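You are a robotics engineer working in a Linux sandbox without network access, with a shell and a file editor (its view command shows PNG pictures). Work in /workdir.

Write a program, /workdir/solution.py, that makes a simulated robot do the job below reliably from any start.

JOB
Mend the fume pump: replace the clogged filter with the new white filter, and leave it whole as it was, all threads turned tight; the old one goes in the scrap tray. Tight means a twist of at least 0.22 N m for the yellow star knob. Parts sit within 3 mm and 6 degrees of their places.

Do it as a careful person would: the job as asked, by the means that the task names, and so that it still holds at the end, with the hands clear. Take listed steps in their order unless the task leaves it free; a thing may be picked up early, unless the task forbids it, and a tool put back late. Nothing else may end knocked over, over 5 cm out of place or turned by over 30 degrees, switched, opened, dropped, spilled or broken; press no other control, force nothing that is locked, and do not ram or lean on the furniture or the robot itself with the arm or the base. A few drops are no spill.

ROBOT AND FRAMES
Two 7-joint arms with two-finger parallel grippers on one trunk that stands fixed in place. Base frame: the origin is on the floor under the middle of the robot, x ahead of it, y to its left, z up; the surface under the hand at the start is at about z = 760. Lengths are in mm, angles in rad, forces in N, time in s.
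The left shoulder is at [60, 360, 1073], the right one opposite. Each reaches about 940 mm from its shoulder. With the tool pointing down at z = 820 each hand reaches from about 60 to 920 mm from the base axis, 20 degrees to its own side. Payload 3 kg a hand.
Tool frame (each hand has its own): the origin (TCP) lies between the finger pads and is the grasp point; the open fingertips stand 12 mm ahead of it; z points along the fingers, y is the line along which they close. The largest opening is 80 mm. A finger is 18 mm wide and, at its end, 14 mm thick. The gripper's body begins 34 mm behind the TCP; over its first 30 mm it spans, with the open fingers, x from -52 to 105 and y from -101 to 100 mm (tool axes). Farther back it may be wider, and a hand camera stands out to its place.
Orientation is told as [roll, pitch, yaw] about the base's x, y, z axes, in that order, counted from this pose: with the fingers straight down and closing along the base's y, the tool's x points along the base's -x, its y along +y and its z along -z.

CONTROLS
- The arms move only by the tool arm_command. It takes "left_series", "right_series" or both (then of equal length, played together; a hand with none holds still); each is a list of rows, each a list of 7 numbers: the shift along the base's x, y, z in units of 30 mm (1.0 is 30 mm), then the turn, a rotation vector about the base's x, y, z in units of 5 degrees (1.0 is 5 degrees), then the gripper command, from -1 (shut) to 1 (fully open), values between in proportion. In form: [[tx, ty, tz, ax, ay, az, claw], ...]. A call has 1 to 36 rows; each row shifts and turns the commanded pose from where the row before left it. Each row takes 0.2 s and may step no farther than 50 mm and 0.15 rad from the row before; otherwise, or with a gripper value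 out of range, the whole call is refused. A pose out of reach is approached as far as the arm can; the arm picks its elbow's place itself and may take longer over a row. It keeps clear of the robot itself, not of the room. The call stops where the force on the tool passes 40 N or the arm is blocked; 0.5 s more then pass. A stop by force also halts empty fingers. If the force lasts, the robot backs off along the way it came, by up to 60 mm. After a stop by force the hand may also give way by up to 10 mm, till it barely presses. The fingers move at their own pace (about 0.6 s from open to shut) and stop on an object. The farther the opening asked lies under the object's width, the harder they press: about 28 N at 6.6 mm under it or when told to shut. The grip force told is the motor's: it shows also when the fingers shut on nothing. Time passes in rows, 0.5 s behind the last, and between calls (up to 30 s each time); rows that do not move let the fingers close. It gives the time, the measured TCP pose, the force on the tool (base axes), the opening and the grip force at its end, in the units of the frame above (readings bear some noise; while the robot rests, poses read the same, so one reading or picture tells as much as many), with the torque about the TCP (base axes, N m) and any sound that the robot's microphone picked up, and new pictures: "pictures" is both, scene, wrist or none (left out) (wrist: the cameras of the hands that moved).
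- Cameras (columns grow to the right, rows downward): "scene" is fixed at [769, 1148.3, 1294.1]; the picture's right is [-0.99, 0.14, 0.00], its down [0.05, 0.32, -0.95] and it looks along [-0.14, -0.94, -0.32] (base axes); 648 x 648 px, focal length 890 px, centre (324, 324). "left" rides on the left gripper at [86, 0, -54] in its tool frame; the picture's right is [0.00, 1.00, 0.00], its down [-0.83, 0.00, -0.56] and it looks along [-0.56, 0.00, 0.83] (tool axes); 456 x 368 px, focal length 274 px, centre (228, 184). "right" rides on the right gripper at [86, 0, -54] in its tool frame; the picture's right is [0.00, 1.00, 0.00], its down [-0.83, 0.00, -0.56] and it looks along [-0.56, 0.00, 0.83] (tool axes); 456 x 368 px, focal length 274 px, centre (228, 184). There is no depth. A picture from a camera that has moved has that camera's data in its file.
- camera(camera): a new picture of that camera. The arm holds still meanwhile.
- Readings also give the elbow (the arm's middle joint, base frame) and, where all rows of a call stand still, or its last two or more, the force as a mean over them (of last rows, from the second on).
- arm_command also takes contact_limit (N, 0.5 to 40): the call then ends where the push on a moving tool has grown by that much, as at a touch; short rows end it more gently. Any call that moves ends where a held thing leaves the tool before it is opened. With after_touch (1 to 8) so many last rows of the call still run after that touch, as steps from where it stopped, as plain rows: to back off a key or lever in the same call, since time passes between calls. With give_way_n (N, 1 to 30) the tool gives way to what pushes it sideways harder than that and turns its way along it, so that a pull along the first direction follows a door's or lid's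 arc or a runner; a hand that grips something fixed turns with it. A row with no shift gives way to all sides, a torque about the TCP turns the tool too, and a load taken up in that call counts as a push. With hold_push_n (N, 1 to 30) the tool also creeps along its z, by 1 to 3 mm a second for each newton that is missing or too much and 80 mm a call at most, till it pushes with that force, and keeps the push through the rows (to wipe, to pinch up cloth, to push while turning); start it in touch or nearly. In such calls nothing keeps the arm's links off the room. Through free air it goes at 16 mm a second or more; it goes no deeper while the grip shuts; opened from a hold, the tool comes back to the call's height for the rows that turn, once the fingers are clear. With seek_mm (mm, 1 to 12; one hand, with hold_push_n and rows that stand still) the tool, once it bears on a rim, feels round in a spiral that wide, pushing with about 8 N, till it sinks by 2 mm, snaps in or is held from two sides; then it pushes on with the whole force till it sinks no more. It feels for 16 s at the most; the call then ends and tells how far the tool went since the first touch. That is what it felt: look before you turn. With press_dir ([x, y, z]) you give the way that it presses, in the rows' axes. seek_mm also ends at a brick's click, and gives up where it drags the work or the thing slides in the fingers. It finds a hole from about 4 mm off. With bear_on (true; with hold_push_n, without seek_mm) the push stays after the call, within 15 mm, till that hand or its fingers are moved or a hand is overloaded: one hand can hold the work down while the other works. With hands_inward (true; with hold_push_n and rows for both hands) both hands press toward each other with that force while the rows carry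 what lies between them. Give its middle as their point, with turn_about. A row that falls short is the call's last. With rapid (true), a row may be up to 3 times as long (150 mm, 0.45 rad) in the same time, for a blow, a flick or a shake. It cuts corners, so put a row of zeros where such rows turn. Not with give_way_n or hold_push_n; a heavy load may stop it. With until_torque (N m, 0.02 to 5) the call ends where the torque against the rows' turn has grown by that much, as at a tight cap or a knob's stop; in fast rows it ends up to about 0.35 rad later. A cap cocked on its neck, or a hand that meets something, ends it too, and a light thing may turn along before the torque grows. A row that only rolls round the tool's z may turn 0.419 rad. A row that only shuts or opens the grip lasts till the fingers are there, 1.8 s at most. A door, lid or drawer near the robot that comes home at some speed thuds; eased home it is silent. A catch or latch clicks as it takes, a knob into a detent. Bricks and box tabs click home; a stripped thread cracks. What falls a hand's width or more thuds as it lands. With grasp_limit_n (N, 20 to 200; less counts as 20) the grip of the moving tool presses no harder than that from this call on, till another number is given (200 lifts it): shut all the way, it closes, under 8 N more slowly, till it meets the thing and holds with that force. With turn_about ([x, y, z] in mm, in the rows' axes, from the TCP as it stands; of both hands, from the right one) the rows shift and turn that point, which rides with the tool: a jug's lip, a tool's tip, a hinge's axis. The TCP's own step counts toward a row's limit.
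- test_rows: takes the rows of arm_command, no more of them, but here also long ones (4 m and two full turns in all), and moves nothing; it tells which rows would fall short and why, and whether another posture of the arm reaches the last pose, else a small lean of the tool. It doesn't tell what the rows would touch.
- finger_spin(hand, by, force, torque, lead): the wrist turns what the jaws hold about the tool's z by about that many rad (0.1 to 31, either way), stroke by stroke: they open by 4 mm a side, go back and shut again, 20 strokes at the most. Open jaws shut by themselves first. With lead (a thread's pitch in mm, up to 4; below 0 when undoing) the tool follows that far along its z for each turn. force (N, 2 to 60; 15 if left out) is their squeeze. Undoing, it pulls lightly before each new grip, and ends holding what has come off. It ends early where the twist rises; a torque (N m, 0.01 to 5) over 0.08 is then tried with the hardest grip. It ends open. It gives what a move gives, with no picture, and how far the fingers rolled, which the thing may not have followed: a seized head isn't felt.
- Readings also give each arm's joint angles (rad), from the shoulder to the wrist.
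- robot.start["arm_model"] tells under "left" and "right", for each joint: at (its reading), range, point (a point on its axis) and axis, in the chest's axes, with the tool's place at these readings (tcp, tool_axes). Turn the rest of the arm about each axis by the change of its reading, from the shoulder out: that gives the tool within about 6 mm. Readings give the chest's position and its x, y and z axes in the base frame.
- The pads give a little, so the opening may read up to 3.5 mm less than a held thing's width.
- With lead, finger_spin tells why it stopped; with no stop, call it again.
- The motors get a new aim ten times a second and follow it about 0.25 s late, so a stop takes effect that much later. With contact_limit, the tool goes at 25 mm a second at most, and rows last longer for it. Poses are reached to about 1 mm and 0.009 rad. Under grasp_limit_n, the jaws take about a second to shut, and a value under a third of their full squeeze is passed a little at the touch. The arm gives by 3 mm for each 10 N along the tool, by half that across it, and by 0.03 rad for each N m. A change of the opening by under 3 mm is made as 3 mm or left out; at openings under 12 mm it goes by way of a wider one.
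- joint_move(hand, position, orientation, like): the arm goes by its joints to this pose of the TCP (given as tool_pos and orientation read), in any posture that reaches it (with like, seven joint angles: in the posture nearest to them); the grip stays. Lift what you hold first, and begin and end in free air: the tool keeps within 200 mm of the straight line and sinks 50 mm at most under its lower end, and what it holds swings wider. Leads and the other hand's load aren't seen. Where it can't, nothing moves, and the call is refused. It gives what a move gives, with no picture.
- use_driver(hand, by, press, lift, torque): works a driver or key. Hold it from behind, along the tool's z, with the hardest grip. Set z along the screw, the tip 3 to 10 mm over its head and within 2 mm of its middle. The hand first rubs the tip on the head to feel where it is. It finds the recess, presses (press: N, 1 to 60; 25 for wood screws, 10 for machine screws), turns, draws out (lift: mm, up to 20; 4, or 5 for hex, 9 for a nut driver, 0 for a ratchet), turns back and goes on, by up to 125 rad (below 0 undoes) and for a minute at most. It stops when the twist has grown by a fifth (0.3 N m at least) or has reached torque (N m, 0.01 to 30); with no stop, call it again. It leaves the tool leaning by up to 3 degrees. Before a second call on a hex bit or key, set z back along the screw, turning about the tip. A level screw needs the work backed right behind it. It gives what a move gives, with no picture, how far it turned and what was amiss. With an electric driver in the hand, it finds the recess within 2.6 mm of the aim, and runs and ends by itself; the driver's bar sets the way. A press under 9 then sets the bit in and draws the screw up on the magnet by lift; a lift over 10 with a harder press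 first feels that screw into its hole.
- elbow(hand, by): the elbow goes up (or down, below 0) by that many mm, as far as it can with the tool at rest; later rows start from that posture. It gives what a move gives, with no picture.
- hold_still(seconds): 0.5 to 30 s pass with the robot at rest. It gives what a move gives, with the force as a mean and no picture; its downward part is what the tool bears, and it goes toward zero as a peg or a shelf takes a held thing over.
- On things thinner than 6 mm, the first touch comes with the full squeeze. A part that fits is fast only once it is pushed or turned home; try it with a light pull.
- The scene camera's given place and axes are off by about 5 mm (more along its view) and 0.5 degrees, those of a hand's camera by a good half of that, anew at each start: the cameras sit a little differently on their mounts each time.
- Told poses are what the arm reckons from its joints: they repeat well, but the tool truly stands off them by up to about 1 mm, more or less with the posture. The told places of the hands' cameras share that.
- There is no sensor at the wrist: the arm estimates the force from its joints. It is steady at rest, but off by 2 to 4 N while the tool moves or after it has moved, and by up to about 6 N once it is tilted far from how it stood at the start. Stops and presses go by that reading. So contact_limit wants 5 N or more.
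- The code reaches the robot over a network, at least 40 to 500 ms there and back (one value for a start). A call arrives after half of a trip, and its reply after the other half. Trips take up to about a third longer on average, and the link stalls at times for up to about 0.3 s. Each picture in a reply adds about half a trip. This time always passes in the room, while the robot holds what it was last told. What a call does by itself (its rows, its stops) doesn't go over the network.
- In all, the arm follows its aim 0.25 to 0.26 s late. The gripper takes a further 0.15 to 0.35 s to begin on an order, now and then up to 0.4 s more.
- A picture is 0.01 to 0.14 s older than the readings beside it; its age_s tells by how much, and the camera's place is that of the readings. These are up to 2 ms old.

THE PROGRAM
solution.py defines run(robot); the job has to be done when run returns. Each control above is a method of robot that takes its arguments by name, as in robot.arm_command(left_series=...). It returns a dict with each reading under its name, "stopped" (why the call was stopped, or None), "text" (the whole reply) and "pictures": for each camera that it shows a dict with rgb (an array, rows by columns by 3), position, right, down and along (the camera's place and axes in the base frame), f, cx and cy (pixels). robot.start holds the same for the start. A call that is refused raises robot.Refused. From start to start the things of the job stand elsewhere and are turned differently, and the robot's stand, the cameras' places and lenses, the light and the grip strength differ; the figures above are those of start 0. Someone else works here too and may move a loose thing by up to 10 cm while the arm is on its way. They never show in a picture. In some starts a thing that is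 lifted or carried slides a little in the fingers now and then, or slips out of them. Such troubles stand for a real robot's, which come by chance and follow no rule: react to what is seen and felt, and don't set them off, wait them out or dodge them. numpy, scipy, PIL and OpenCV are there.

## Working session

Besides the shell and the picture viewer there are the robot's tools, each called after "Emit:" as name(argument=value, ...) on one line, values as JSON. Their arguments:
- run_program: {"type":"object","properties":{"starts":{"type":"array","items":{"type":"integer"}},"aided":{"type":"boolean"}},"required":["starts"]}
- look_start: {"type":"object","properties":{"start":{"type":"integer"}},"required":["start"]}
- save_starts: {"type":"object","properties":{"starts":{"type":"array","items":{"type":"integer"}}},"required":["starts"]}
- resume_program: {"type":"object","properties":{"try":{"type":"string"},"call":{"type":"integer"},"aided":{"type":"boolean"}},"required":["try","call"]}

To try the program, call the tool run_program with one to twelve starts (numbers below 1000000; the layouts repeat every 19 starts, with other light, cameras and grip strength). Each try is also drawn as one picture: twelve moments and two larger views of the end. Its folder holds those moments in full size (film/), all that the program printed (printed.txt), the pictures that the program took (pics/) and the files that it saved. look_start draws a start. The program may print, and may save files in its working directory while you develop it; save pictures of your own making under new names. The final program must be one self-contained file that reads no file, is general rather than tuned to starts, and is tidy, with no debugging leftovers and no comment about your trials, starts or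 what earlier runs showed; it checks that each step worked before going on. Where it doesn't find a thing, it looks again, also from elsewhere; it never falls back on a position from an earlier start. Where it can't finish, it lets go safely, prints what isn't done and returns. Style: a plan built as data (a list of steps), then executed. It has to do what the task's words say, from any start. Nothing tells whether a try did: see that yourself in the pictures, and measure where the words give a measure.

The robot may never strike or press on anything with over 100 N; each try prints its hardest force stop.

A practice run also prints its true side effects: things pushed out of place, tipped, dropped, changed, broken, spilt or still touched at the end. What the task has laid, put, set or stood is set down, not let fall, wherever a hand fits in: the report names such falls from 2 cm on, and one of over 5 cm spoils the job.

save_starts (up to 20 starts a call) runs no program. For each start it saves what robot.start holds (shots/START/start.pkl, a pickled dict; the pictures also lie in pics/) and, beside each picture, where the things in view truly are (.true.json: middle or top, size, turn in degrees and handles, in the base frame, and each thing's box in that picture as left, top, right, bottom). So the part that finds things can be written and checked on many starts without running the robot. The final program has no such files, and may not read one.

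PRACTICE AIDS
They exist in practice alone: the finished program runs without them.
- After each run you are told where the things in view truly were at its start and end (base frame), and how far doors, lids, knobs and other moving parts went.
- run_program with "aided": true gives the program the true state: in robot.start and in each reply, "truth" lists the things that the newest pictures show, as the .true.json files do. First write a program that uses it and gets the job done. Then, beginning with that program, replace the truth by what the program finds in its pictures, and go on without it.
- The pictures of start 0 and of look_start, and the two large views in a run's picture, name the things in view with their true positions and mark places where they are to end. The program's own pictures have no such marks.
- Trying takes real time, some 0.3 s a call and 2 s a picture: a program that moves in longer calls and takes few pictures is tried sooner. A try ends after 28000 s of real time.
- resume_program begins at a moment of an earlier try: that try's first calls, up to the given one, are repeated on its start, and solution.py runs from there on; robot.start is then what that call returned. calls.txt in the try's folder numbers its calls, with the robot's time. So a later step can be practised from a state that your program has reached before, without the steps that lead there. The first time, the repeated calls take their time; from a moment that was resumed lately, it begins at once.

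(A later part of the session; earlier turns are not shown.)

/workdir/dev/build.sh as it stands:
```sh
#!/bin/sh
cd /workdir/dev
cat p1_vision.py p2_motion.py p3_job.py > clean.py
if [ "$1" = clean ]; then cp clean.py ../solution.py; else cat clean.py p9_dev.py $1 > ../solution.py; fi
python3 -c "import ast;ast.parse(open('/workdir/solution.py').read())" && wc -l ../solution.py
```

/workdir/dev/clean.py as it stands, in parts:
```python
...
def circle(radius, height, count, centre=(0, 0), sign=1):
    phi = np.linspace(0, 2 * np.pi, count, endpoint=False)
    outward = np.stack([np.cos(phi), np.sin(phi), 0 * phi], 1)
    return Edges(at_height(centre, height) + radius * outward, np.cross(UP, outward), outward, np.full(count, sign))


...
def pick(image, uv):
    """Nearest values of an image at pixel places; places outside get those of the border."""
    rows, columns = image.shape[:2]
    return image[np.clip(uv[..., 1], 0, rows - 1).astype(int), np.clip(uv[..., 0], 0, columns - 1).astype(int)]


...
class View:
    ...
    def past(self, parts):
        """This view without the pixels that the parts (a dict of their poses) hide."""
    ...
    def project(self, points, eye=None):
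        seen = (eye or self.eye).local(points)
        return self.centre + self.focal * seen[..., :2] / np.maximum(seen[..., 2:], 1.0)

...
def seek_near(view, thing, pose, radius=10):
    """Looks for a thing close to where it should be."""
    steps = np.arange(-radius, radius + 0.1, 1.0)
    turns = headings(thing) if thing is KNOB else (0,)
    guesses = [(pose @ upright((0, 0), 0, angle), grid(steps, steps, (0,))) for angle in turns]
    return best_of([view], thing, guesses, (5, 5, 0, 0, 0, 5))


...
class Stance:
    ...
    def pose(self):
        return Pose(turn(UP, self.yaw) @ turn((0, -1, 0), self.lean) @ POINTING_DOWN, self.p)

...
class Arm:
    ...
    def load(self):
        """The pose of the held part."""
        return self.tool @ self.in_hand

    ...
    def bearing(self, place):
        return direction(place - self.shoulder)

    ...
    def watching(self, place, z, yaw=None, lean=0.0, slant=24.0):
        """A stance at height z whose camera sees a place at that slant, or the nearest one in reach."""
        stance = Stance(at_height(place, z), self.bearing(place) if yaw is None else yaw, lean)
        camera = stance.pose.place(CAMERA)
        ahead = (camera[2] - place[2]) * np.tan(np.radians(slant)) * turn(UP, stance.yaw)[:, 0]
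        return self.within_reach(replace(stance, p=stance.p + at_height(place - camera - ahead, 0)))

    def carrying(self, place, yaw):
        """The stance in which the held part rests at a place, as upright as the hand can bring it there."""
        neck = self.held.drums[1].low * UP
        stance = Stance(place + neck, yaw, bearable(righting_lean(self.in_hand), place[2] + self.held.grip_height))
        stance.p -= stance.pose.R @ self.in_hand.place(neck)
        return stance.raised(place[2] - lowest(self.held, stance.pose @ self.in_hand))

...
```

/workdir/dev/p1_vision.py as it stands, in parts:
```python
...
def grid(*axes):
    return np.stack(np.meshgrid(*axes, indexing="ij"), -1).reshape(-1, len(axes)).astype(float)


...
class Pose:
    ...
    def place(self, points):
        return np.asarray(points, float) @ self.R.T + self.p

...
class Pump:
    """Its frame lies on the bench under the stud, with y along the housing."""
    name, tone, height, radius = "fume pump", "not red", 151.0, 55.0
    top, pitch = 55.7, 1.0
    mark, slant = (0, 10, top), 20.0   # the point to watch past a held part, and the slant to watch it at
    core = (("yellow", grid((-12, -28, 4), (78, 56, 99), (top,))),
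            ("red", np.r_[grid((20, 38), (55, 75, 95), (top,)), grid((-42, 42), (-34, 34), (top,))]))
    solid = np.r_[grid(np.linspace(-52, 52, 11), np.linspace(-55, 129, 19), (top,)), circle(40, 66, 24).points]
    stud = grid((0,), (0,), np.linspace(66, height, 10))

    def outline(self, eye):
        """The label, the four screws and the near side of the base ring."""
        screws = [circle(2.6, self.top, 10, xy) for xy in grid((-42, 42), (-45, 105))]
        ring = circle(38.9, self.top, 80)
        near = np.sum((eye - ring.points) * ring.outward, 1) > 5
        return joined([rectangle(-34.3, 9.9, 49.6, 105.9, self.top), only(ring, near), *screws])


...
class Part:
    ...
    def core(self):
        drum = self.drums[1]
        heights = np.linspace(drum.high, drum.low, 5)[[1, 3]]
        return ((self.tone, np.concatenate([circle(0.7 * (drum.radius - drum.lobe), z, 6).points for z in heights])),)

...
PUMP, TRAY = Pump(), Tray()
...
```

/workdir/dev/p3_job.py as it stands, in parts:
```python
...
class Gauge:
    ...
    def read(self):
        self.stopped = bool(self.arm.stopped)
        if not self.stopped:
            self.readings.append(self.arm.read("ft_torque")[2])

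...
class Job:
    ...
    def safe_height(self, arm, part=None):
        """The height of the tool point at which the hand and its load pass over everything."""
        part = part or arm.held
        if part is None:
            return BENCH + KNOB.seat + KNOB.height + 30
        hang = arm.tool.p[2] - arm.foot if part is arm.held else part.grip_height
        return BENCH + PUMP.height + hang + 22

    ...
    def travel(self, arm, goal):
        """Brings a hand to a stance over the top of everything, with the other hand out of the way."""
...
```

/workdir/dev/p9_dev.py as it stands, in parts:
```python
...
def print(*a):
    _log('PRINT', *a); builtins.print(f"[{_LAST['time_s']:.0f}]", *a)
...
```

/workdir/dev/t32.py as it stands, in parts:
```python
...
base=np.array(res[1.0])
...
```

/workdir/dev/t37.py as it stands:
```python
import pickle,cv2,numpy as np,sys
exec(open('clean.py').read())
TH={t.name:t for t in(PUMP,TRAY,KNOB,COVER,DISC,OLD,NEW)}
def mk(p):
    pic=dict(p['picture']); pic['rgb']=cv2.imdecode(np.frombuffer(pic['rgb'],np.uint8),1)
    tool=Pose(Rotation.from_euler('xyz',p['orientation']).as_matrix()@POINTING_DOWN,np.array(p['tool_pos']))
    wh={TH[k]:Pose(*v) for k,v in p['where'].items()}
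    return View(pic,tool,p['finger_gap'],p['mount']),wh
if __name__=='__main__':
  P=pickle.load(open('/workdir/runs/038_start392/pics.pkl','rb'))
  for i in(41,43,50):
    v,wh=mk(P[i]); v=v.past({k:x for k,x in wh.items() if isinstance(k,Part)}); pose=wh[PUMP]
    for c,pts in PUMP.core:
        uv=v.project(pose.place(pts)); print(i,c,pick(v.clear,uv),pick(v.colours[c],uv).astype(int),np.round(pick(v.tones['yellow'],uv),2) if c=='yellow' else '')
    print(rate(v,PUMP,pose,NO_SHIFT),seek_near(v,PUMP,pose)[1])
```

```bash
cd /workdir/dev; sed -n 1,400p p3_job.py
```

```text
# ---------------------------------------------------------------- the job

SEEN, FOUND = 0.45, 0.58     # ratings that count where a thing is expected, and anywhere else
TRIES = 7                    # for each step
HOVER = 45.0                 # height over a grip from which the last look is taken
SURVEY_HEIGHT = 1090.0
LOOKOUTS = grid((660, 480, 860), (-80, 250, -420), (BENCH,))
ROUND_ABOUT = np.array([(0, 0, 0), (0, -160, 0), (0, 160, 0), (130, 0, 0), (0, -340, 0)])
ANY_LEAN = (0, 15, -15, 22, 30, -30, -40, -48)
THREAD = 2200.0              # about as far as the knob turns from the start of its thread till it is home
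LAST_STRETCH = 500.0         # so far from home the knob is turned on in short steps
TIGHT = 0.5                  # twist to turn the knob to: well over what is asked, as the readings are noisy
STEADYING = 10.0             # push on the knob that keeps the pump from turning with it


class Gauge:
    """Judges the twist on the knob from the noisy readings at the ends of the strokes."""

    def __init__(self, arm):
        self.arm, self.readings, self.gap = arm, [0.0], arm.read("finger_gap")
        self.stopped = False   # whether the robot has stopped the last stroke; its reading then tells nothing

    def read(self):
        self.stopped = bool(self.arm.stopped)
        if not self.stopped:
            self.readings.append(self.arm.read("ft_torque")[2])

    def last(self, count):
        """The last readings, over those of the open hand and of the knob running free."""
        zero = max(np.median(self.arm.idle[-9:]), np.clip(np.median(self.readings), 0, 0.15))
        return np.array(self.readings[-count:]) - zero

    def mean(self, count):
        return self.last(count).sum() / count

    @property
    def rising(self):
        return self.stopped or self.last(10).max() > 0.3 or max(self.mean(1), self.mean(2), self.mean(3)) > 0.13

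    @property
    def tight(self):
        prised_open = self.arm.read("finger_gap") > self.gap + 1.5   # the fingers can twist no harder
        return self.mean(2) > TIGHT + 0.2 or self.mean(4) > TIGHT - 0.2 * prised_open


class Job:
    def __init__(self, robot):
        self.arms = [Arm(robot, "right"), Arm(robot, "left")]
        self.at_work = set(self.arms)
        self.ready = set()     # the hands whose cameras are calibrated
        self.where = {}        # the pose of each thing whose place is known and that is in no hand
        self.lost = {}         # the place where each missing part was last
        self.bench = np.empty((0, 3))   # free places on the bench: x, y and the room round them
        self.unwound = 0.0     # how far the knob is turned back from home
        self.on_thread = True
        self.failures = 0      # of the present step

    # -- what is where

    def seat(self, part):
        """The pose of a part on the stud."""
        rise = PUMP.pitch * np.clip(self.unwound, 0, THREAD) / 360 if part is KNOB else 0
        return self.where[PUMP].shifted((part.seat + rise) * UP)

    def goal(self, part):
        return self.where[TRAY].shifted(TRAY.floor * UP) if part is OLD else self.seat(part)

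    def on_stud(self, place):
        return apart(place, self.where[PUMP].p) < 25 and place[2] > BENCH + PUMP.top + 2

    def seated(self, part):
        return part in self.where and self.on_stud(self.where[part].p)

    def in_tray(self, part):
        middle = self.where[TRAY].local(self.where[part].place(part.height / 2 * UP)) if part in self.where else None
        return middle is not None and np.all(np.abs(middle) < TRAY.inside)

    def holder(self, part):
        return next((arm for arm in self.arms if arm.held is part), None)

    def parts(self, but=None):
        """The poses of all the parts whose place is known, in a hand or not."""
        poses = {thing: pose for thing, pose in self.where.items() if isinstance(thing, Part)}
        poses.update({arm.held: arm.load for arm in self.arms if arm.held})
        return {part: pose for part, pose in poses.items() if part is not but}

    def note(self, base, pose, trust=0.5):
        """Takes over a new sighting of the pump or the tray, together with the parts that it bears."""
        old = self.where[base]
        if apart(old.p, pose.p) < 2.5:
            pose = upright(old.p + trust * (pose.p - old.p), BENCH, pose.heading)
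        borne = filter(self.seated if base is PUMP else self.in_tray, self.parts())
        self.where.update({part: pose @ old.inverse() @ self.where[part] for part in borne})
        self.where[base] = pose

    # -- getting about

    def safe_height(self, arm, part=None):
        """The height of the tool point at which the hand and its load pass over everything."""
        part = part or arm.held
        if part is None:
            return BENCH + KNOB.seat + KNOB.height + 30
        hang = arm.tool.p[2] - arm.foot if part is arm.held else part.grip_height
        return BENCH + PUMP.height + hang + 22

    def go_over(self, arm, goal):
        here = arm.stance
        dip = max(stance.p[2] - stance.underside[:, 2].min() for stance in (here, goal))
        z = max(self.safe_height(arm), BENCH + PUMP.height + dip + 18)
        if apart(here.p, goal.p) < 12 and abs(here.yaw - goal.yaw) < 15:
            arm.move(goal)
        else:
            arm.move(*[stance.at_least(z) for stance in (here, goal) if stance.p[2] < z - 2], goal)

    def travel(self, arm, goal):
        """Brings a hand to a stance over the top of everything, with the other hand out of the way."""
        for other in self.at_work - {arm}:
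            self.go_over(other, other.home)
        self.at_work = {arm}
        if arm.wound_up and apart(arm.tool.p, goal.p) > 12:
            self.go_over(arm, arm.home)
            arm.unwind()
        self.go_over(arm, goal)

    def nearest_arms(self, place):
        """The hands in order of preference for a place; one that holds a part stays in charge."""
        return sorted(self.arms, key=lambda arm: (arm.held is None, apart(arm.shoulder, place) - 50 * arm.sense))

    # -- looking

    def survey(self, place):
        arm = self.nearest_arms(place)[0]
        self.travel(arm, arm.watching(at_height(place, BENCH), SURVEY_HEIGHT))
        return arm.look()

    def search(self, thing, places, allowed):
        """Looks for a standing thing from above each of the places in turn, till it is found."""
        rests = [upright((0, 0), BENCH, heading) for heading in headings(thing)]
        for place in places:
            view = self.survey(place).past(self.parts(but=thing))
            if thing is not PUMP:   # its label is as yellow as the tray
                view.blank(self.where[PUMP].place(PUMP.solid))
            pose, rating = best(seek_wide([variant], thing, rests, allowed) for variant in view.variants())
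            if rating > (SEEN if thing is PUMP else FOUND):
                return pose
        raise Trouble(f"the {thing.name} is nowhere to be seen")

    def look_round(self, part, place):
        """Looks at a place from two sides for a part that may lie in any way.  Gives its pose and the rating."""
        arm, views = self.nearest_arms(place)[0], []
        if arm not in self.ready:
            self.prepare(arm)
        for swing in (-35, 65):
            yaw = arm.bearing(place) + arm.sense * swing
            self.travel(arm, arm.watching(at_height(place, BENCH + 30), 1030, yaw, slant=27))
            views.append(arm.look())
        loose = {other: pose for other, pose in self.parts().items() if not self.seated(other)}
        return seek_fallen(views, part, place, self.where[PUMP], loose)

    def locate(self, part, last):
        """The pose of a part that has been moved or has fallen; it is sought where it was last, then round about."""
        for place in last + ROUND_ABOUT:
            pose, rating = self.look_round(part, place)
            if rating > SEEN and apart(pose.p, place) > 90:
                pose, rating = self.look_round(part, pose.p)
            if rating > FOUND:
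                pose = upright(pose.p, pose.p[2], pose.heading) if pose.tilt < 7 else pose
                gap = lowest(part, pose) - BENCH
                return pose.shifted(-gap * UP) if gap < 1.5 else pose
        raise Trouble(f"the {part.name} is nowhere to be seen")

    def find_lost(self):
        for part, last in list(self.lost.items()):
            self.where[part] = self.locate(part, last)
            del self.lost[part]

    def look_afresh(self, part):
        self.lost[part] = self.where.pop(part).p
        self.find_lost()

    def sight_base(self, view, base):
        """Tells whether a picture shows the pump or the tray about where it was, and notes its place."""
        pose, rating = seek_near(view.past(self.parts()), base, self.where[base])
        if rating > SEEN:
            self.note(base, pose)
        return rating > SEEN

    def find_base_again(self, base):
        last = self.where[base].p
        self.note(base, self.search(base, last + ROUND_ABOUT, lambda places: apart(places, last) < 170))

    def sight(self, arm, part):
        """Checks in a close look whether a part is about where it should be; if not, finds it again."""
        view, before = arm.look(), self.where[part]
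        pump_seen = self.seated(part) and self.sight_base(view, PUMP)
        pose, rating = seek_near(view, part, self.where[part])
        if rating > SEEN - 0.12 * pump_seen:
            centred = pump_seen and part.bore < 5 and pose.tilt < 1 and apart(pose.p, self.where[PUMP].p) < 3
            self.where[part] = upright(self.where[PUMP].p, pose.p[2], pose.heading) if centred else pose
            return apart(before.p, pose.p) < 8
        if self.seated(part) and not pump_seen:
            self.find_base_again(PUMP)
        if apart(self.where[part].p, before.p) < 8:
            self.look_afresh(part)
        return False

    def sight_held(self, arm):
        """Checks how the part lies between the fingers.  Gives the picture."""
        view = arm.look()
        pose, rating = seek_held(view, arm.held, arm.load)
        if rating > SEEN:
            arm.in_hand = arm.tool.inverse() @ pose
        return view

    def approach(self, arm, base):
        """Carries the held part up to the pump or the tray, and checks where both are."""
        for _ in range(3):
            lean = arm.carrying(arm.load.p, 0).lean
            self.travel(arm, arm.watching(self.where[base].place(base.mark), self.safe_height(arm),
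                                          lean=lean, slant=max(lean, 0) + base.slant))
            if self.sight_base(self.sight_held(arm), base):
                return
            self.find_base_again(base)
        raise Trouble(f"the {base.name} does not stay in its place")

    def calibrate_hand(self, arm):
        """Learns how the hand's camera sits on its mount, from views of the pump from several sides."""
        label = self.where[PUMP].place((-5, 50, PUMP.top))
        stack = [part for part in (KNOB, COVER, DISC, OLD) if self.seated(part)]
        top = [part for part in stack[:1] if np.linalg.norm(self.where[part].p - self.seat(part).p) < 1.5]
        sightings = []
        for swing, z in ((165, 985), (15, 1010), (-60, 975), (110, 1020), (-20, 1000)):
            yaw, lean = arm.bearing(label) + arm.sense * swing, 6 if swing < 90 else -15
            self.travel(arm, arm.watching(label, z, yaw, lean, slant=22 + lean))
            picture = arm.look()
            for thing in (PUMP, *top):
                views = picture.past(self.parts() if thing is PUMP else {}).variants()
                pose, rating, view = best((*seek_near(view, thing, self.where[thing], 18), view) for view in views)
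                if rating < SEEN:
                    break
                sightings.append((view, thing, pose))
            if sum(thing is PUMP for _, thing, _ in sightings) == 3:
                arm.mount, pose = calibrate(sightings)
                self.note(PUMP, pose, trust=1)
                return
        self.find_base_again(PUMP)
        raise Trouble("the pump is not clearly seen from all sides")

    def prepare(self, arm):
        """Gets a hand ready for work: calibrates its camera and maps the free bench on its side of the pump."""
        self.calibrate_hand(arm)
        self.travel(arm, arm.watching(self.where[PUMP].p + (0, -100 - 300 * arm.sense, 0), SURVEY_HEIGHT))
        self.bench = np.r_[self.bench, free_bench(arm.look())]
        self.ready.add(arm)

    # -- choosing how to stand

    def handy_yaw(self, arm, place):
        """The yaw to prefer over a place; it changes from try to try."""
        return arm.bearing(place) + arm.sense * (0, 0, 50, -40)[self.failures % 4]

    def low_over_clutter(self, stance):
        """Tells whether the hand's body comes close to the bench where that is not known to be free."""
        low = stance.underside[stance.underside[:, 2] < BENCH + 20]
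        return any(np.all(apart(self.bench, point) > 5) for point in low)

    def first_clear(self, arm, part, stances, pose):
        """The first of the stances for a part at a pose that is in reach and clear of all things, or None."""
        on_stud, z = self.on_stud(pose.p), self.safe_height(arm, part)
        points = [there.place(thing.solid) for thing, there in self.where.items()
                  if thing is not part and not (on_stud and self.seated(thing))]
        points = np.concatenate(points if on_stud else points + [self.where[PUMP].place(PUMP.stud)])
        beside = points[points[:, 2] > lowest(part, pose) + 3]
        spread = part.opening(pose.upside_down) / 2 + 18
        fingers = ((-12, -spread, -34), (12, spread, FINGERTIP))
        return next((stance for stance in sorted(stances, key=self.low_over_clutter)
                     if arm.reaches(stance, stance.at_least(z)) and stance.underside[:, 2].min() > BENCH + 6
                     and stance.clearance(points, HAND_BODY) > 7 and stance.clearance(beside, fingers) > 4), None)

    def grip_stance(self, arm, part, pose, leans, yaw=None):
        """The handiest stance in which to take a part at a pose, or None.

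        A part on its side is taken across its axis, the knob best by its flats, and an overturned part by its foot.
        """
        def awkwardness(stance):
            in_hand = stance.pose.inverse() @ pose
            lean = righting_lean(in_hand)
            lean, wish = (wrap(180 - lean), 15) if pose.upside_down else (lean, part.leans[0])
            tilt_left = abs(lean - bearable(lean, BENCH + part.grip_height))
            return max(tilt_left - 10, 0) + 0.25 * abs(stance.lean) + 0.3 * abs(lean - wish) \
                + 80 * abs(in_hand.R[1, 2]) + 0.01 * abs(stance.yaw - yaw) + 40 * (stance.yaw not in square)

        yaw = self.handy_yaw(arm, pose.p) if yaw is None else yaw
        yaws = square = arm.yaws(pose.p)
        on_side = 35 < pose.tilt < 160
        if on_side or part is KNOB:
            first, period = (direction(pose.R[:, 2]), 180) if on_side else (pose.heading, 60)
            square = np.arange(yaws[0] + (first - yaws[0]) % period, yaws[-1], period)
            yaws = square if on_side else np.r_[square, yaws]
        point = pose.place((part.foot_grip - FINGERTIP if pose.upside_down else part.grip_height) * UP)
        stances = [Stance(point, angle, lean).tips_over(lowest(part, pose) + 4.5) for lean in leans for angle in yaws]
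        stances = [stance for stance in stances if stance.clearance(pose.place(part.solid), HAND_BODY) > 3]
        return self.first_clear(arm, part, sorted(stances, key=awkwardness), pose)

    def put_stance(self, arm, place, yaw=None):
        """A stance in which the held part stands at a place, or None."""
        yaw = self.handy_yaw(arm, place) if yaw is None else yaw
        stances = (arm.carrying(place, angle) for angle in sorted(arm.yaws(place), key=lambda angle: abs(angle - yaw)))
        return self.first_clear(arm, arm.held, stances, upright(place, place[2]))

    def stroke_range(self, arm, lean):
        """The lowest and highest yaw between which a hand can turn the knob, a whole number of lobes apart."""
        place = at_height(self.where[PUMP].p, BENCH + KNOB.seat + KNOB.grip_height)
        yaws = [yaw for yaw in arm.yaws(place) if arm.reaches(Stance(place, yaw, lean))] or [0]
        return yaws[0], yaws[0] + (yaws[-1] - yaws[0] + 1) // 60 * 60

    def choose_grip(self, part, pose, goal=None):
        """The hand and stance with which to take a part at a pose (and bring it straight to a goal), or None."""
        if goal:
            choices = [(lean,) for lean in part.leans if pose.tilt < 3]
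        else:
            choices = [part.leans if self.on_stud(pose.p) else ANY_LEAN]
        for arm in self.nearest_arms((goal or pose).p):
            for leans in choices:
                stance = self.grip_stance(arm, part, pose, leans)
                if stance and (not goal or self.grip_stance(arm, part, goal, leans)
                               and (part is not KNOB or np.ptp(self.stroke_range(arm, *leans)) > 100)):
                    return arm, stance
        return None

    def parking(self, arm):
        """A place on free bench for the held part, from which it can go on to its goal."""
        part, room = arm.held, self.bench[:, 2]
        cost = apart(self.bench, self.where[PUMP].p) + 4 * np.maximum(95 - room, 0)
        cost += 100 * (arm.sense * (self.bench[:, 1] - self.where[PUMP].p[1]) > 0)
        free = (room > 55) & (arm.sense * self.bench[:, 1] < 250)
        for thing, pose in self.where.items():
            if not self.seated(thing):
                cost += 4 * np.maximum(70 + part.height + thing.height - apart(self.bench, pose.p), 0)
                free &= apart(self.bench, pose.p) > part.radius + thing.radius + 45
        for xy in self.bench[free][np.argsort(cost[free])][::5]:
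            pose = upright(xy, BENCH)
            if self.put_stance(arm, pose.p) and self.choose_grip(part, pose, self.goal(part)):
                return pose.p
        raise Trouble(f"there is no free place for the {part.name}")

    # -- taking and letting go

    def take(self, part, goal=None):
        """Closes a hand on a part, after a close look at it; gives that hand."""
        for _ in range(6):
            pose = self.where[part]
            arm, stance = self.choose_grip(part, pose, goal) or (None, None)
            if arm is None:
                self.make_room(part)
                continue
            unready = set(self.arms if pose.upside_down else [arm]) - self.ready
            if unready:
                self.prepare(unready.pop())
                continue
            arm.opening = part.opening(pose.upside_down)
            self.travel(arm, stance.raised(HOVER))
            stance = self.sight(arm, part) and self.grip_stance(arm, part, self.where[part], [stance.lean], stance.yaw)
            if stance:
                self.travel(arm, stance.raised(HOVER - 15))
                if not arm.feel(stance.p[2], force=8):
                    raise Trouble(f"the hand met something on its way down to the {part.name}")
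                self.grip(arm, part)
                return arm
        raise Trouble(f"the {part.name} does not stay in its place")

    def make_room(self, part):
        """Sets aside a loose part that is in the way of a part that no hand can take."""
        for other, pose in sorted(self.parts(but=part).items(), key=lambda item: apart(item[1].p, self.where[part].p)):
            loose = not (self.seated(other) or self.in_tray(other))
            if self.failures and loose and apart(pose.p, self.where[part].p) < 140 and self.choose_grip(other, pose):
                return self.set_aside(other)
        raise Trouble(f"no hand can take the {part.name} as it lies")

    def grip(self, arm, part):
        arm.grip(part, self.where[part], self.where[part].upside_down)
        del self.where[part]

    def release(self, arm, place):
        """Opens the hand on a part that stands at a place."""
        self.where[arm.held] = upright(place, place[2], arm.load.heading)
        arm.let_go()

    def leave(self, arm, z):
        """Lets go of a part that rests at height z, lifts the hand off it and checks how it stands."""
        part, tilt = arm.held, arm.load.tilt
        self.release(arm, at_height(arm.load.p, z))
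        arm.move(arm.stance.raised(HOVER))
        if tilt > 10:
            self.look_afresh(part)
        else:
            self.sight(arm, part)
```

```bash
cd /workdir/dev; sed -n '401,$p' p3_job.py
```

```text
    def hold(self, part, goal=None):
        """Gives the hand that holds a part clear of the stud, taking the part up first if need be."""
        arm = self.holder(part) or self.take(part, goal)
        rise = BENCH + PUMP.height + 8 - arm.foot
        if self.on_stud(arm.load.p) and rise > 3 and not arm.feel(arm.tool.p[2] + rise, force=10, step=5):
            raise Trouble(f"the {part.name} does not come off the stud")
        return arm

    def turn_over(self, giver):
        """Passes a part that is held by its foot to the other hand, fingertips to fingertips.  Gives that hand."""
        part, taker = giver.held, next(arm for arm in self.arms if arm is not giver)
        offer = Stance(at_height(self.where[PUMP].p + (-60, -150, 0), 1050), 90 * giver.sense, 90)
        self.travel(giver, replace(offer, lean=0))
        giver.move(offer)
        giver.settle()
        meet = Stance(giver.load.place(max(part.grip_height, part.foot_grip + FINGERTIP + 4) * UP), -offer.yaw, 90)
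        self.at_work.add(taker)
        taker.opening = part.opening()
        taker.move(replace(meet.backed_off(140), lean=0), meet.backed_off(140), meet.backed_off(30))
        taker.play(taker.stance.towards(meet, 4), contact_limit=8)
        taker.grip(part, giver.load)
        giver.let_go()
        giver.move(offer.backed_off(60))
        self.travel(taker, replace(meet, lean=righting_lean(taker.in_hand)))
        return taker

    def line_up(self, arm, place, rise, yaw=None):
        """Holds the part upright so far over a place, however it lies in the fingers.  Gives the picture taken."""
        def go(rise, yaw):
            stance = self.put_stance(arm, place, yaw)
            if stance is None:
                raise Trouble(f"the {arm.held.name} cannot be brought to its place as it is held")
            self.travel(arm, stance.raised(rise))

        go(rise + 12, yaw)
        view = self.sight_held(arm)
        go(rise, arm.stance.yaw)
        return view

    def lower(self, arm, z, slack=0.0):
        """Lowers the held part till it rests, and tells whether its foot is then down at height z."""
        return arm.feel(arm.tool.p[2] + z + slack - arm.foot, below=slack + 8) and bool(arm.stopped)

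    def set_down(self, arm, z):
        if not self.lower(arm, z, slack=8):
            raise Trouble(f"the {arm.held.name} does not come to rest where it should")
        self.leave(arm, z)

    def put_on_stud(self, arm, yaw=None):
        """Lowers the held part over the stud until it rests on its seat."""
        self.approach(arm, PUMP)
        seat = self.seat(arm.held).p
        self.line_up(arm, seat, BENCH + PUMP.height + 10 - seat[2], yaw)
        for _ in range(3):
            if self.lower(arm, seat[2]):
                return
            if not arm.stopped:
                break
            self.sight_held(arm)
            if arm.load.p[2] > seat[2] + 2.5:
                arm.send([arm.aim] * 2, hold_push_n=8, seek_mm=4, press_dir=DOWN)
            if abs(arm.load.p[2] - seat[2]) < 2.5:
                return
        raise Trouble(f"the {arm.held.name} does not go down the stud to its seat")

    def fetch(self, part):
        """Gives the hand that holds a part for its goal.  If need be, the part is first stood on free bench."""
        if self.holder(part) or not self.choose_grip(part, self.where[part], self.goal(part)):
            self.set_aside(part)
        return self.hold(part, self.goal(part))

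    # -- turning the knob

    def knob_lean(self, arm):
        return next(lean for lean in KNOB.leans if np.ptp(self.stroke_range(arm, lean)) > 100 or lean == KNOB.leans[-1])

    def stroke(self, arm, by, **options):
        """Turns the held knob on its thread, giving way to the stud.  A long stroke also shows where that is."""
        before = arm.tool.p
        turned = arm.twist(by, give_way_n=2, **options)
        self.unwound += turned
        if abs(turned) > 100:
            self.note(PUMP, upright((before + arm.tool.p) / 2, BENCH, self.where[PUMP].heading))

    def regrip(self, arm, yaw):
        """Lets go of the knob on the stud, turns the hand by whole lobes towards a yaw and takes the knob again."""
        here, seat = arm.stance.yaw, self.seat(KNOB).p
        self.release(arm, seat)
        arm.twist(np.copysign((abs(yaw - here) + 5) // 60 * 60, yaw - here),
                  Stance(seat + KNOB.grip_height * UP, here, self.knob_lean(arm)))
        self.grip(arm, KNOB)

    def lifts_off(self, arm):
        """Pulls lightly at the knob; it stays in the raised hand if it is off its thread."""
        start = arm.stance
        self.on_thread = not arm.feel(start.p[2] + 14, force=6, step=1.5)
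        if self.on_thread:
            arm.move(start)
        else:
            self.unwound = THREAD
        return not self.on_thread

    def start_thread(self, arm):
        """Sets the held knob on the stud and turns it under a light push until its thread has caught."""
        low, high = self.stroke_range(arm, self.knob_lean(arm))
        self.put_on_stud(arm, high)
        self.stroke(arm, max(low - arm.stance.yaw, -150), rate=6, hold_push_n=4, until_torque=0.35)
        if self.lifts_off(arm):
            raise Trouble(f"the {KNOB.name} has not caught the thread")

    # -- the steps of the plan

    def find(self, thing):
        """Finds one of the things that stand about at the start."""
        if thing is PUMP:
            self.where = {PUMP: self.search(PUMP, LOOKOUTS, lambda places: places[:, 0] > 0)}
            self.where.update({part: self.seat(part) for part in (OLD, DISC, COVER, KNOB)})
            for arm in self.arms:
                arm.back = self.where[PUMP].p[0] + 180
            self.prepare(self.arms[0])
            return
        pump = self.where[PUMP].p
        sides = [pump + (0, -230, 0), pump + (0, 230, 0)][::1 if thing is NEW else -1]
        self.where[thing] = self.search(thing, [*sides, *LOOKOUTS],
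                                        lambda places: (apart(places, pump) > 70) & (apart(places, pump) < 450))

    def unscrew(self, knob):
        if not self.holder(knob) and not self.seated(knob):
            self.on_thread, self.unwound = False, THREAD
            return
        arm = self.holder(knob) or self.take(knob, self.seat(knob))
        low, high = self.stroke_range(arm, self.knob_lean(arm))
        for _ in range(int(2 * THREAD / max(high - low, 60))):
            self.stroke(arm, high - arm.stance.yaw)
            if self.unwound > THREAD - 200 and self.lifts_off(arm):
                return
            self.regrip(arm, low)
        raise Trouble(f"the {knob.name} does not come off its thread")

    def set_aside(self, part):
        """Stands a part upright on free bench.  One that lies on its side may need more than one go."""
        for _ in range(4):
            arm = self.hold(part)
            if arm.by_foot:
                arm = self.turn_over(arm)
            self.line_up(arm, self.parking(arm), 35)
            self.set_down(arm, BENCH)
            if self.where[part].tilt < 3:
                return
        raise Trouble(f"the {part.name} does not stand upright")

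    def discard(self, part):
        if not self.in_tray(part):
            arm = self.fetch(part)
            self.approach(arm, TRAY)
            view = self.line_up(arm, self.goal(part).p, 40)
            if seek_near(view.past(self.parts()), TRAY, self.where[TRAY])[1] < SEEN:
                raise Trouble(f"the {TRAY.name} is not under the {part.name}")
            self.set_down(arm, BENCH + TRAY.floor)
        if not self.in_tray(part):
            raise Trouble(f"the {part.name} is not in the {TRAY.name}")

    def install(self, part):
        arm = self.fetch(part)
        self.put_on_stud(arm)
        self.leave(arm, self.seat(part).p[2])
        if np.linalg.norm(self.where[part].p - self.seat(part).p) > 3 or self.where[part].tilt > 5:
            raise Trouble(f"the {part.name} does not sit in its place")

    def screw_on(self, knob):
        if not self.on_thread:
            self.start_thread(self.fetch(knob))
        arm = self.holder(knob) or self.take(knob, self.seat(knob))
        low, high = self.stroke_range(arm, self.knob_lean(arm))
        gauge = Gauge(arm)
        while not gauge.tight:
            if self.unwound < -THREAD / 2 or len(gauge.readings) > 400:
                raise Trouble(f"the {knob.name} does not come tight")
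            if arm.stance.yaw < low + 5:
                self.regrip(arm, high)
            if gauge.rising:
                self.unwound += arm.twist_bearing_down(-4, STEADYING)
                if arm.stopped:
                    raise Trouble(f"the hand is blocked in turning the {knob.name}")
            else:
                self.stroke(arm, -min(max(20, self.unwound - LAST_STRETCH), arm.stance.yaw - low), until_torque=0.35)
            gauge.read()
        if self.unwound > LAST_STRETCH:
            self.regrip(arm, low)
            self.unwound += arm.twist_bearing_down(60, STEADYING)
            self.unscrew(knob)
            raise Trouble(f"the {knob.name} went tight before it was home")
        self.leave(arm, self.seat(knob).p[2])

    def let_go(self, _):
        """Puts down whatever is in a hand, and gives up what is lost."""
        self.lost.clear()
        for arm in self.arms:
            if arm.held is KNOB and self.on_thread:
                self.release(arm, self.seat(KNOB).p)
            elif arm.held and self.failures < 2:
                self.set_aside(arm.held)
            elif arm.held:
                arm.feel(BENCH)
                self.release(arm, arm.load.p)

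    def withdraw(self, _):
        for arm in self.at_work:
            self.go_over(arm, arm.home)

    # -- carrying out a plan

    def recover(self):
        """Gets the empty hands clear and finds what has been lost, ready for another try."""
        for arm in self.at_work:
            if arm.has_lost_hold():
                self.lost[arm.held], arm.held = arm.tool.p, None
            if not arm.held:
                arm.jaws(80)
                arm.move(arm.stance.at_least(self.safe_height(arm)))
        self.find_lost()

    def carry_out(self, plan):
        """Takes the steps in their order, each in several tries if need be.  Gives those that are left undone."""
        for number, step in enumerate(plan):
            for self.failures in range(TRIES):
                try:
                    if self.failures:
                        self.recover()
                    step.action(self, step.thing)
                    break
                except Trouble as trouble:
                    print(f"Trouble with the step '{step.aim}': {trouble}.")
            else:
                return plan[number:]
        return []


Step = namedtuple("Step", "aim action thing")

PLAN = [
    Step("find the pump", Job.find, PUMP),
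    Step("find the scrap tray", Job.find, TRAY),
    Step("find the new filter", Job.find, NEW),
    Step("unscrew the knob", Job.unscrew, KNOB),
    Step("set the knob aside", Job.set_aside, KNOB),
    Step("set the cover aside", Job.set_aside, COVER),
    Step("set the clamp disc aside", Job.set_aside, DISC),
    Step("put the clogged filter in the scrap tray", Job.discard, OLD),
    Step("fit the new filter", Job.install, NEW),
    Step("put the clamp disc back", Job.install, DISC),
    Step("put the cover back", Job.install, COVER),
    Step("screw the knob on tight", Job.screw_on, KNOB),
]
RETREAT = [
    Step("put down what is held", Job.let_go, None),
    Step("take the hands away", Job.withdraw, None),
]


def run(robot):
    job = Job(robot)
    undone = job.carry_out(PLAN) + job.carry_out(RETREAT)
    print("Not done: " + "; ".join(step.aim for step in undone) + "." if undone else "The pump is mended.")
```

```bash
cd /workdir/dev; cp p1_vision.py old/p1_038.py; cp p3_job.py old/p3_038.py
python3 - <<'E'
s=open('p1_vision.py').read()
a='''            ("red", np.r_[grid((20, 38), (55, 75, 95), (top,)), grid((-42, 42), (-34, 34), (top,))]))'''
b='''            ("red", np.r_[grid((22, 38), (76, 86, 96), (top,)), grid((-42,), (-34, -10, 14, 40, 65, 88), (top,))]))'''
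assert a in s
open('p1_vision.py','w').write(s.replace(a,b))
s=open('p3_job.py').read()
a='''        for _ in range(3):
            lean = arm.carrying(arm.load.p, 0).lean
            self.travel(arm, arm.watching(self.where[base].place(base.mark), self.safe_height(arm),
                                          lean=lean, slant=max(lean, 0) + base.slant))
'''
b='''        for swing in (0, 0, 40, -30):
            mark, lean = self.where[base].place(base.mark), arm.carrying(arm.load.p, 0).lean
            yaw = arm.bearing(mark) + arm.sense * swing
            self.travel(arm, arm.watching(mark, self.safe_height(arm), yaw, lean, slant=max(lean, 0) + base.slant))
'''
assert a in s
open('p3_job.py','w').write(s.replace(a,b))
E
./build.sh clean; python3 t37.py
python3 - <<'E'
s=open('/workdir/dev/t38.py').read()
i=s.index("SETS={"); j=s.index("def one")
s=s[:i]+"""SETS={'old':np.r_[grid((20, 38), (55, 75, 95), (top,)), grid((-42, 42), (-34, 34), (top,))],
 'new':PUMP.core[1][1],
 'plus':np.r_[PUMP.core[1][1],grid((42,),(-6,),(top,))]}
"""+s[j:]
open('/workdir/dev/t38.py','w').write(s)
E
time python3 t38.py
```

```text
1498 ../solution.py
41 yellow [1 1 1 1 1 1 1 1 1] [1 1 1 1 1 1 1 1 1] [0.9  0.9  0.91 0.9  0.91 0.89 0.9  0.82 0.9 ]
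41 red [1 1 1 1 1 1 1 1 1 1 1 1] [1 1 1 1 1 1 1 1 1 1 1 1] 
[0.55907777] 0.7474515310751785
43 yellow [1 1 1 1 1 1 1 1 1] [1 1 1 1 1 1 1 1 1] [0.91 0.92 0.91 0.9  0.91 0.88 0.9  0.86 0.87]
43 red [1 1 1 1 1 1 1 1 1 1 1 1] [1 1 1 1 1 1 1 1 1 1 1 1] 
[0.55565181] 0.7431905335261959
50 yellow [1 1 1 1 1 1 1 1 1] [1 1 1 1 1 1 1 1 1] [0.9  0.88 0.91 0.9  0.9  0.88 0.91 0.83 0.88]
50 red [1 1 1 1 1 1 1 1 1 1 1 1] [1 1 1 1 1 1 1 1 1 1 1 1] 
[0.54330649] 0.7443442568251055
1127
old fail 57 <=.6 5 near 160 [0.25 0.33 0.5  0.5  0.57 0.67 0.67 0.67 0.67 0.67 0.67 0.67]
new fail 38 <=.6 5 near 55 [0.   0.   0.   0.   0.5  0.67 0.75 0.75 0.75 0.75 0.75 0.75]
plus fail 36 <=.6 4 near 54 [0.   0.   0.   0.5  0.7  0.75 0.75 0.75 0.75 0.75 0.75 0.75]
yellow fail 31 <=.6 29 near 31 [0.  0.  0.  0.  0.  0.  0.  0.  0.5 0.5 0.5 0.5]
[[   0.86    0.89    0.9     0.    503.     38.    951.2 ]
 [   0.5     0.      0.      0.    731.     29.   1030.  ]
 [   0.5     0.      0.5     0.    465.     29.   1029.9 ]
 [   0.33    0.      0.      0.    446.     24.    852.3 ]
 [   1.      0.5     1.      0.    389.     17.   1029.2 ]
 [   0.25    0.      0.      0.    348.     26.    851.8 ]
 [   0.8     0.88    0.89    0.    484.     43.    932.2 ]
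 [   1.      1.      1.      0.    484.     14.   1030.5 ]]
[[   0.5     0.      0.      0.    731.     29.   1030.  ]
 [   0.33    0.      0.      0.    446.     24.    852.3 ]
 [   0.25    0.      0.      0.    348.     26.    851.8 ]
 [   0.5     0.      0.5     0.    465.     29.   1029.9 ]
 [   0.57    0.67    0.7     1.    368.     31.    979.8 ]
 [   0.78    0.75    0.75    0.89  395.     33.   1013.  ]
 [   1.      0.75    0.75    0.89  331.     34.   1012.9 ]
 [   0.78    0.75    0.75    0.89  388.     34.   1014.6 ]]
real	1m11.681s
user	2m13.312s
sys	0m4.133s
```

```bash
cd /workdir/dev; cat > t40.py <<'E'
from t37 import *
import glob
A=np.load('t38.npy'); np.set_printoptions(precision=2,suppress=True,linewidth=200)
bad=A[(A[:,1]<=.75)&(A[:,3]>.75)]
tiles=[]
for r in bad:
    st,i=int(r[4]),int(r[5])
    for f in sorted(glob.glob(f'/workdir/runs/0[23]*_start{st}/pics.pkl')):
        P=pickle.load(open(f,'rb'))
        if i<len(P) and abs(P[i]['tool_pos'][2]-r[6])<0.01:
            v,wh=mk(P[i]); v=v.past({k:x for k,x in wh.items() if isinstance(k,Part)}); pose=wh[PUMP]
            uv=v.project(pose.place(PUMP.core[1][1]))
            print(st,i,r[6],r[:3],pick(v.clear,uv),pick(v.colours['red'],uv).astype(int),round(seek_near(v,PUMP,pose)[1],2))
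            im=cv2.imdecode(np.frombuffer(P[i]['picture']['rgb'],np.uint8),1)[...,::-1].copy()
            for u,ok in zip(uv,pick(v.colours['red'],uv)): cv2.circle(im,tuple(u.astype(int)),2,(0,255,0) if ok else (255,0,0),1)
            tiles.append(im); break
tiles=tiles[::max(1,len(tiles)//6)][:6]
cv2.imwrite('m.png',np.vstack([np.hstack(tiles[:3]),np.hstack(tiles[3:6])]))
E
python3 t40.py
```

```text
331 34 1012.9 [1.   0.75 0.75] [1 1 1 1 1 1 1 1 1 1 1 1] [1 0 0 1 1 0 1 1 1 1 1 1] 0.7
329 34 1013.3 [0.78 0.75 0.75] [1 1 1 1 1 1 1 1 1 1 1 1] [0 0 1 1 1 0 1 1 1 1 1 1] 0.66
327 34 1014.6 [0.78 0.75 0.75] [1 1 1 1 1 1 1 1 1 1 1 1] [0 0 1 1 1 0 1 1 1 1 1 1] 0.7
340 37 1014.2 [0.78 0.75 0.75] [1 1 1 1 1 1 1 1 1 1 1 1] [0 0 1 1 1 0 1 1 1 1 1 1] 0.67
408 39 950.4 [1.   0.75 0.78] [0 0 0 1 1 0 1 1 1 1 1 1] [0 0 0 1 1 1 1 1 1 0 0 1] 0.72
352 35 1013.2 [0.78 0.75 0.75] [1 1 1 1 1 1 1 1 1 1 1 1] [0 1 1 1 0 0 1 1 1 1 1 1] 0.74
342 37 1014.8 [0.78 0.75 0.75] [1 1 1 1 1 1 1 1 1 1 1 1] [0 0 1 1 1 0 1 1 1 1 1 1] 0.69
348 36 1013.9 [0.78 0.75 0.75] [1 1 1 1 1 1 1 1 1 1 1 1] [0 0 1 1 1 0 1 1 1 1 1 1] 0.68
343 39 915.2 [0.86 0.75 0.75] [1 1 1 1 1 1 1 1 1 1 1 1] [1 0 0 1 1 0 1 1 1 1 1 1] 0.69
346 34 1014.0 [0.78 0.75 0.75] [1 1 1 1 1 1 1 1 1 1 1 1] [0 0 1 1 1 0 1 1 1 1 1 1] 0.68
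350 37 1013.5 [0.78 0.75 0.75] [1 1 1 1 1 1 1 1 1 1 1 1] [0 0 1 1 1 0 1 1 1 1 1 1] 0.67
357 33 1013.0 [0.78 0.75 0.75] [1 1 1 1 1 1 1 1 1 1 1 1] [0 0 1 1 1 0 1 1 1 1 1 1] 0.65
355 41 1013.3 [0.78 0.75 0.75] [1 1 1 1 1 1 1 1 1 1 1 1] [0 0 1 1 1 0 1 1 1 1 1 1] 0.68
360 34 1013.4 [0.78 0.75 0.75] [1 1 1 1 1 1 1 1 1 1 1 1] [0 0 1 1 1 0 1 1 1 1 1 1] 0.61
361 40 1013.5 [0.78 0.75 0.75] [1 1 1 1 1 1 1 1 1 1 1 1] [0 0 1 1 1 0 1 1 1 1 1 1] 0.72
354 43 1013.4 [0.78 0.75 0.75] [1 1 1 1 1 1 1 1 1 1 1 1] [0 0 1 1 1 0 1 1 1 1 1 1] 0.7
368 31 979.8 [0.57 0.67 0.7 ] [1 1 1 0 0 0 1 1 1 1 1 1] [0 0 0 0 0 0 1 1 1 1 1 1] 0.78
369 34 1014.3 [0.78 0.75 0.75] [1 1 1 1 1 1 1 1 1 1 1 1] [0 0 1 1 1 0 1 1 1 1 1 1] 0.71
366 34 1013.4 [0.78 0.75 0.75] [1 1 1 1 1 1 1 1 1 1 1 1] [0 0 1 1 1 0 1 1 1 1 1 1] 0.68
358 34 1013.8 [0.89 0.75 0.75] [1 1 1 1 1 1 1 1 1 1 1 1] [0 0 1 1 1 0 1 1 1 1 1 1] 0.68
367 34 1013.4 [0.78 0.75 0.75] [1 1 1 1 1 1 1 1 1 1 1 1] [0 0 1 1 1 0 1 1 1 1 1 1] 0.67
371 33 1013.5 [0.78 0.75 0.75] [1 1 1 1 1 1 1 1 1 1 1 1] [0 0 1 1 1 0 1 1 1 1 1 1] 0.69
365 37 1014.2 [0.78 0.75 0.75] [1 1 1 1 1 1 1 1 1 1 1 1] [0 0 1 1 1 0 1 1 1 1 1 1] 0.65
373 33 1013.2 [0.8  0.75 0.75] [1 1 1 1 1 1 1 1 1 1 1 1] [0 0 1 1 1 0 1 1 1 1 1 1] 0.7
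394 35 1014.2 [0.78 0.75 0.75] [1 1 1 1 1 1 1 1 1 1 1 1] [0 1 1 1 0 0 1 1 1 1 1 1] 0.71
391 34 1013.3 [0.67 0.75 0.75] [1 1 1 1 1 1 1 1 1 1 1 1] [0 1 1 1 0 0 1 1 1 1 1 1] 0.74
393 34 1013.3 [0.78 0.75 0.75] [1 1 1 1 1 1 1 1 1 1 1 1] [0 0 1 1 1 0 1 1 1 1 1 1] 0.67
386 34 1014.0 [0.78 0.75 0.75] [1 1 1 1 1 1 1 1 1 1 1 1] [0 0 1 1 1 0 1 1 1 1 1 1] 0.69
397 37 1012.8 [0.78 0.75 0.75] [1 1 1 1 1 1 1 1 1 1 1 1] [0 0 1 1 1 0 1 1 1 1 1 1] 0.66
395 33 1013.0 [0.78 0.75 0.75] [1 1 1 1 1 1 1 1 1 1 1 1] [0 0 1 1 1 0 1 1 1 1 1 1] 0.69
388 34 1014.6 [0.78 0.75 0.75] [1 1 1 1 1 1 1 1 1 1 1 1] [0 0 1 1 1 0 1 1 1 1 1 1] 0.62
396 34 1014.0 [0.78 0.75 0.75] [1 1 1 1 1 1 1 1 1 1 1 1] [0 0 1 1 1 0 1 1 1 1 1 1] 0.66
392 37 1013.9 [0.78 0.75 0.75] [1 1 1 1 1 1 1 1 1 1 1 1] [0 0 1 1 1 0 1 1 1 1 1 1] 0.68
```

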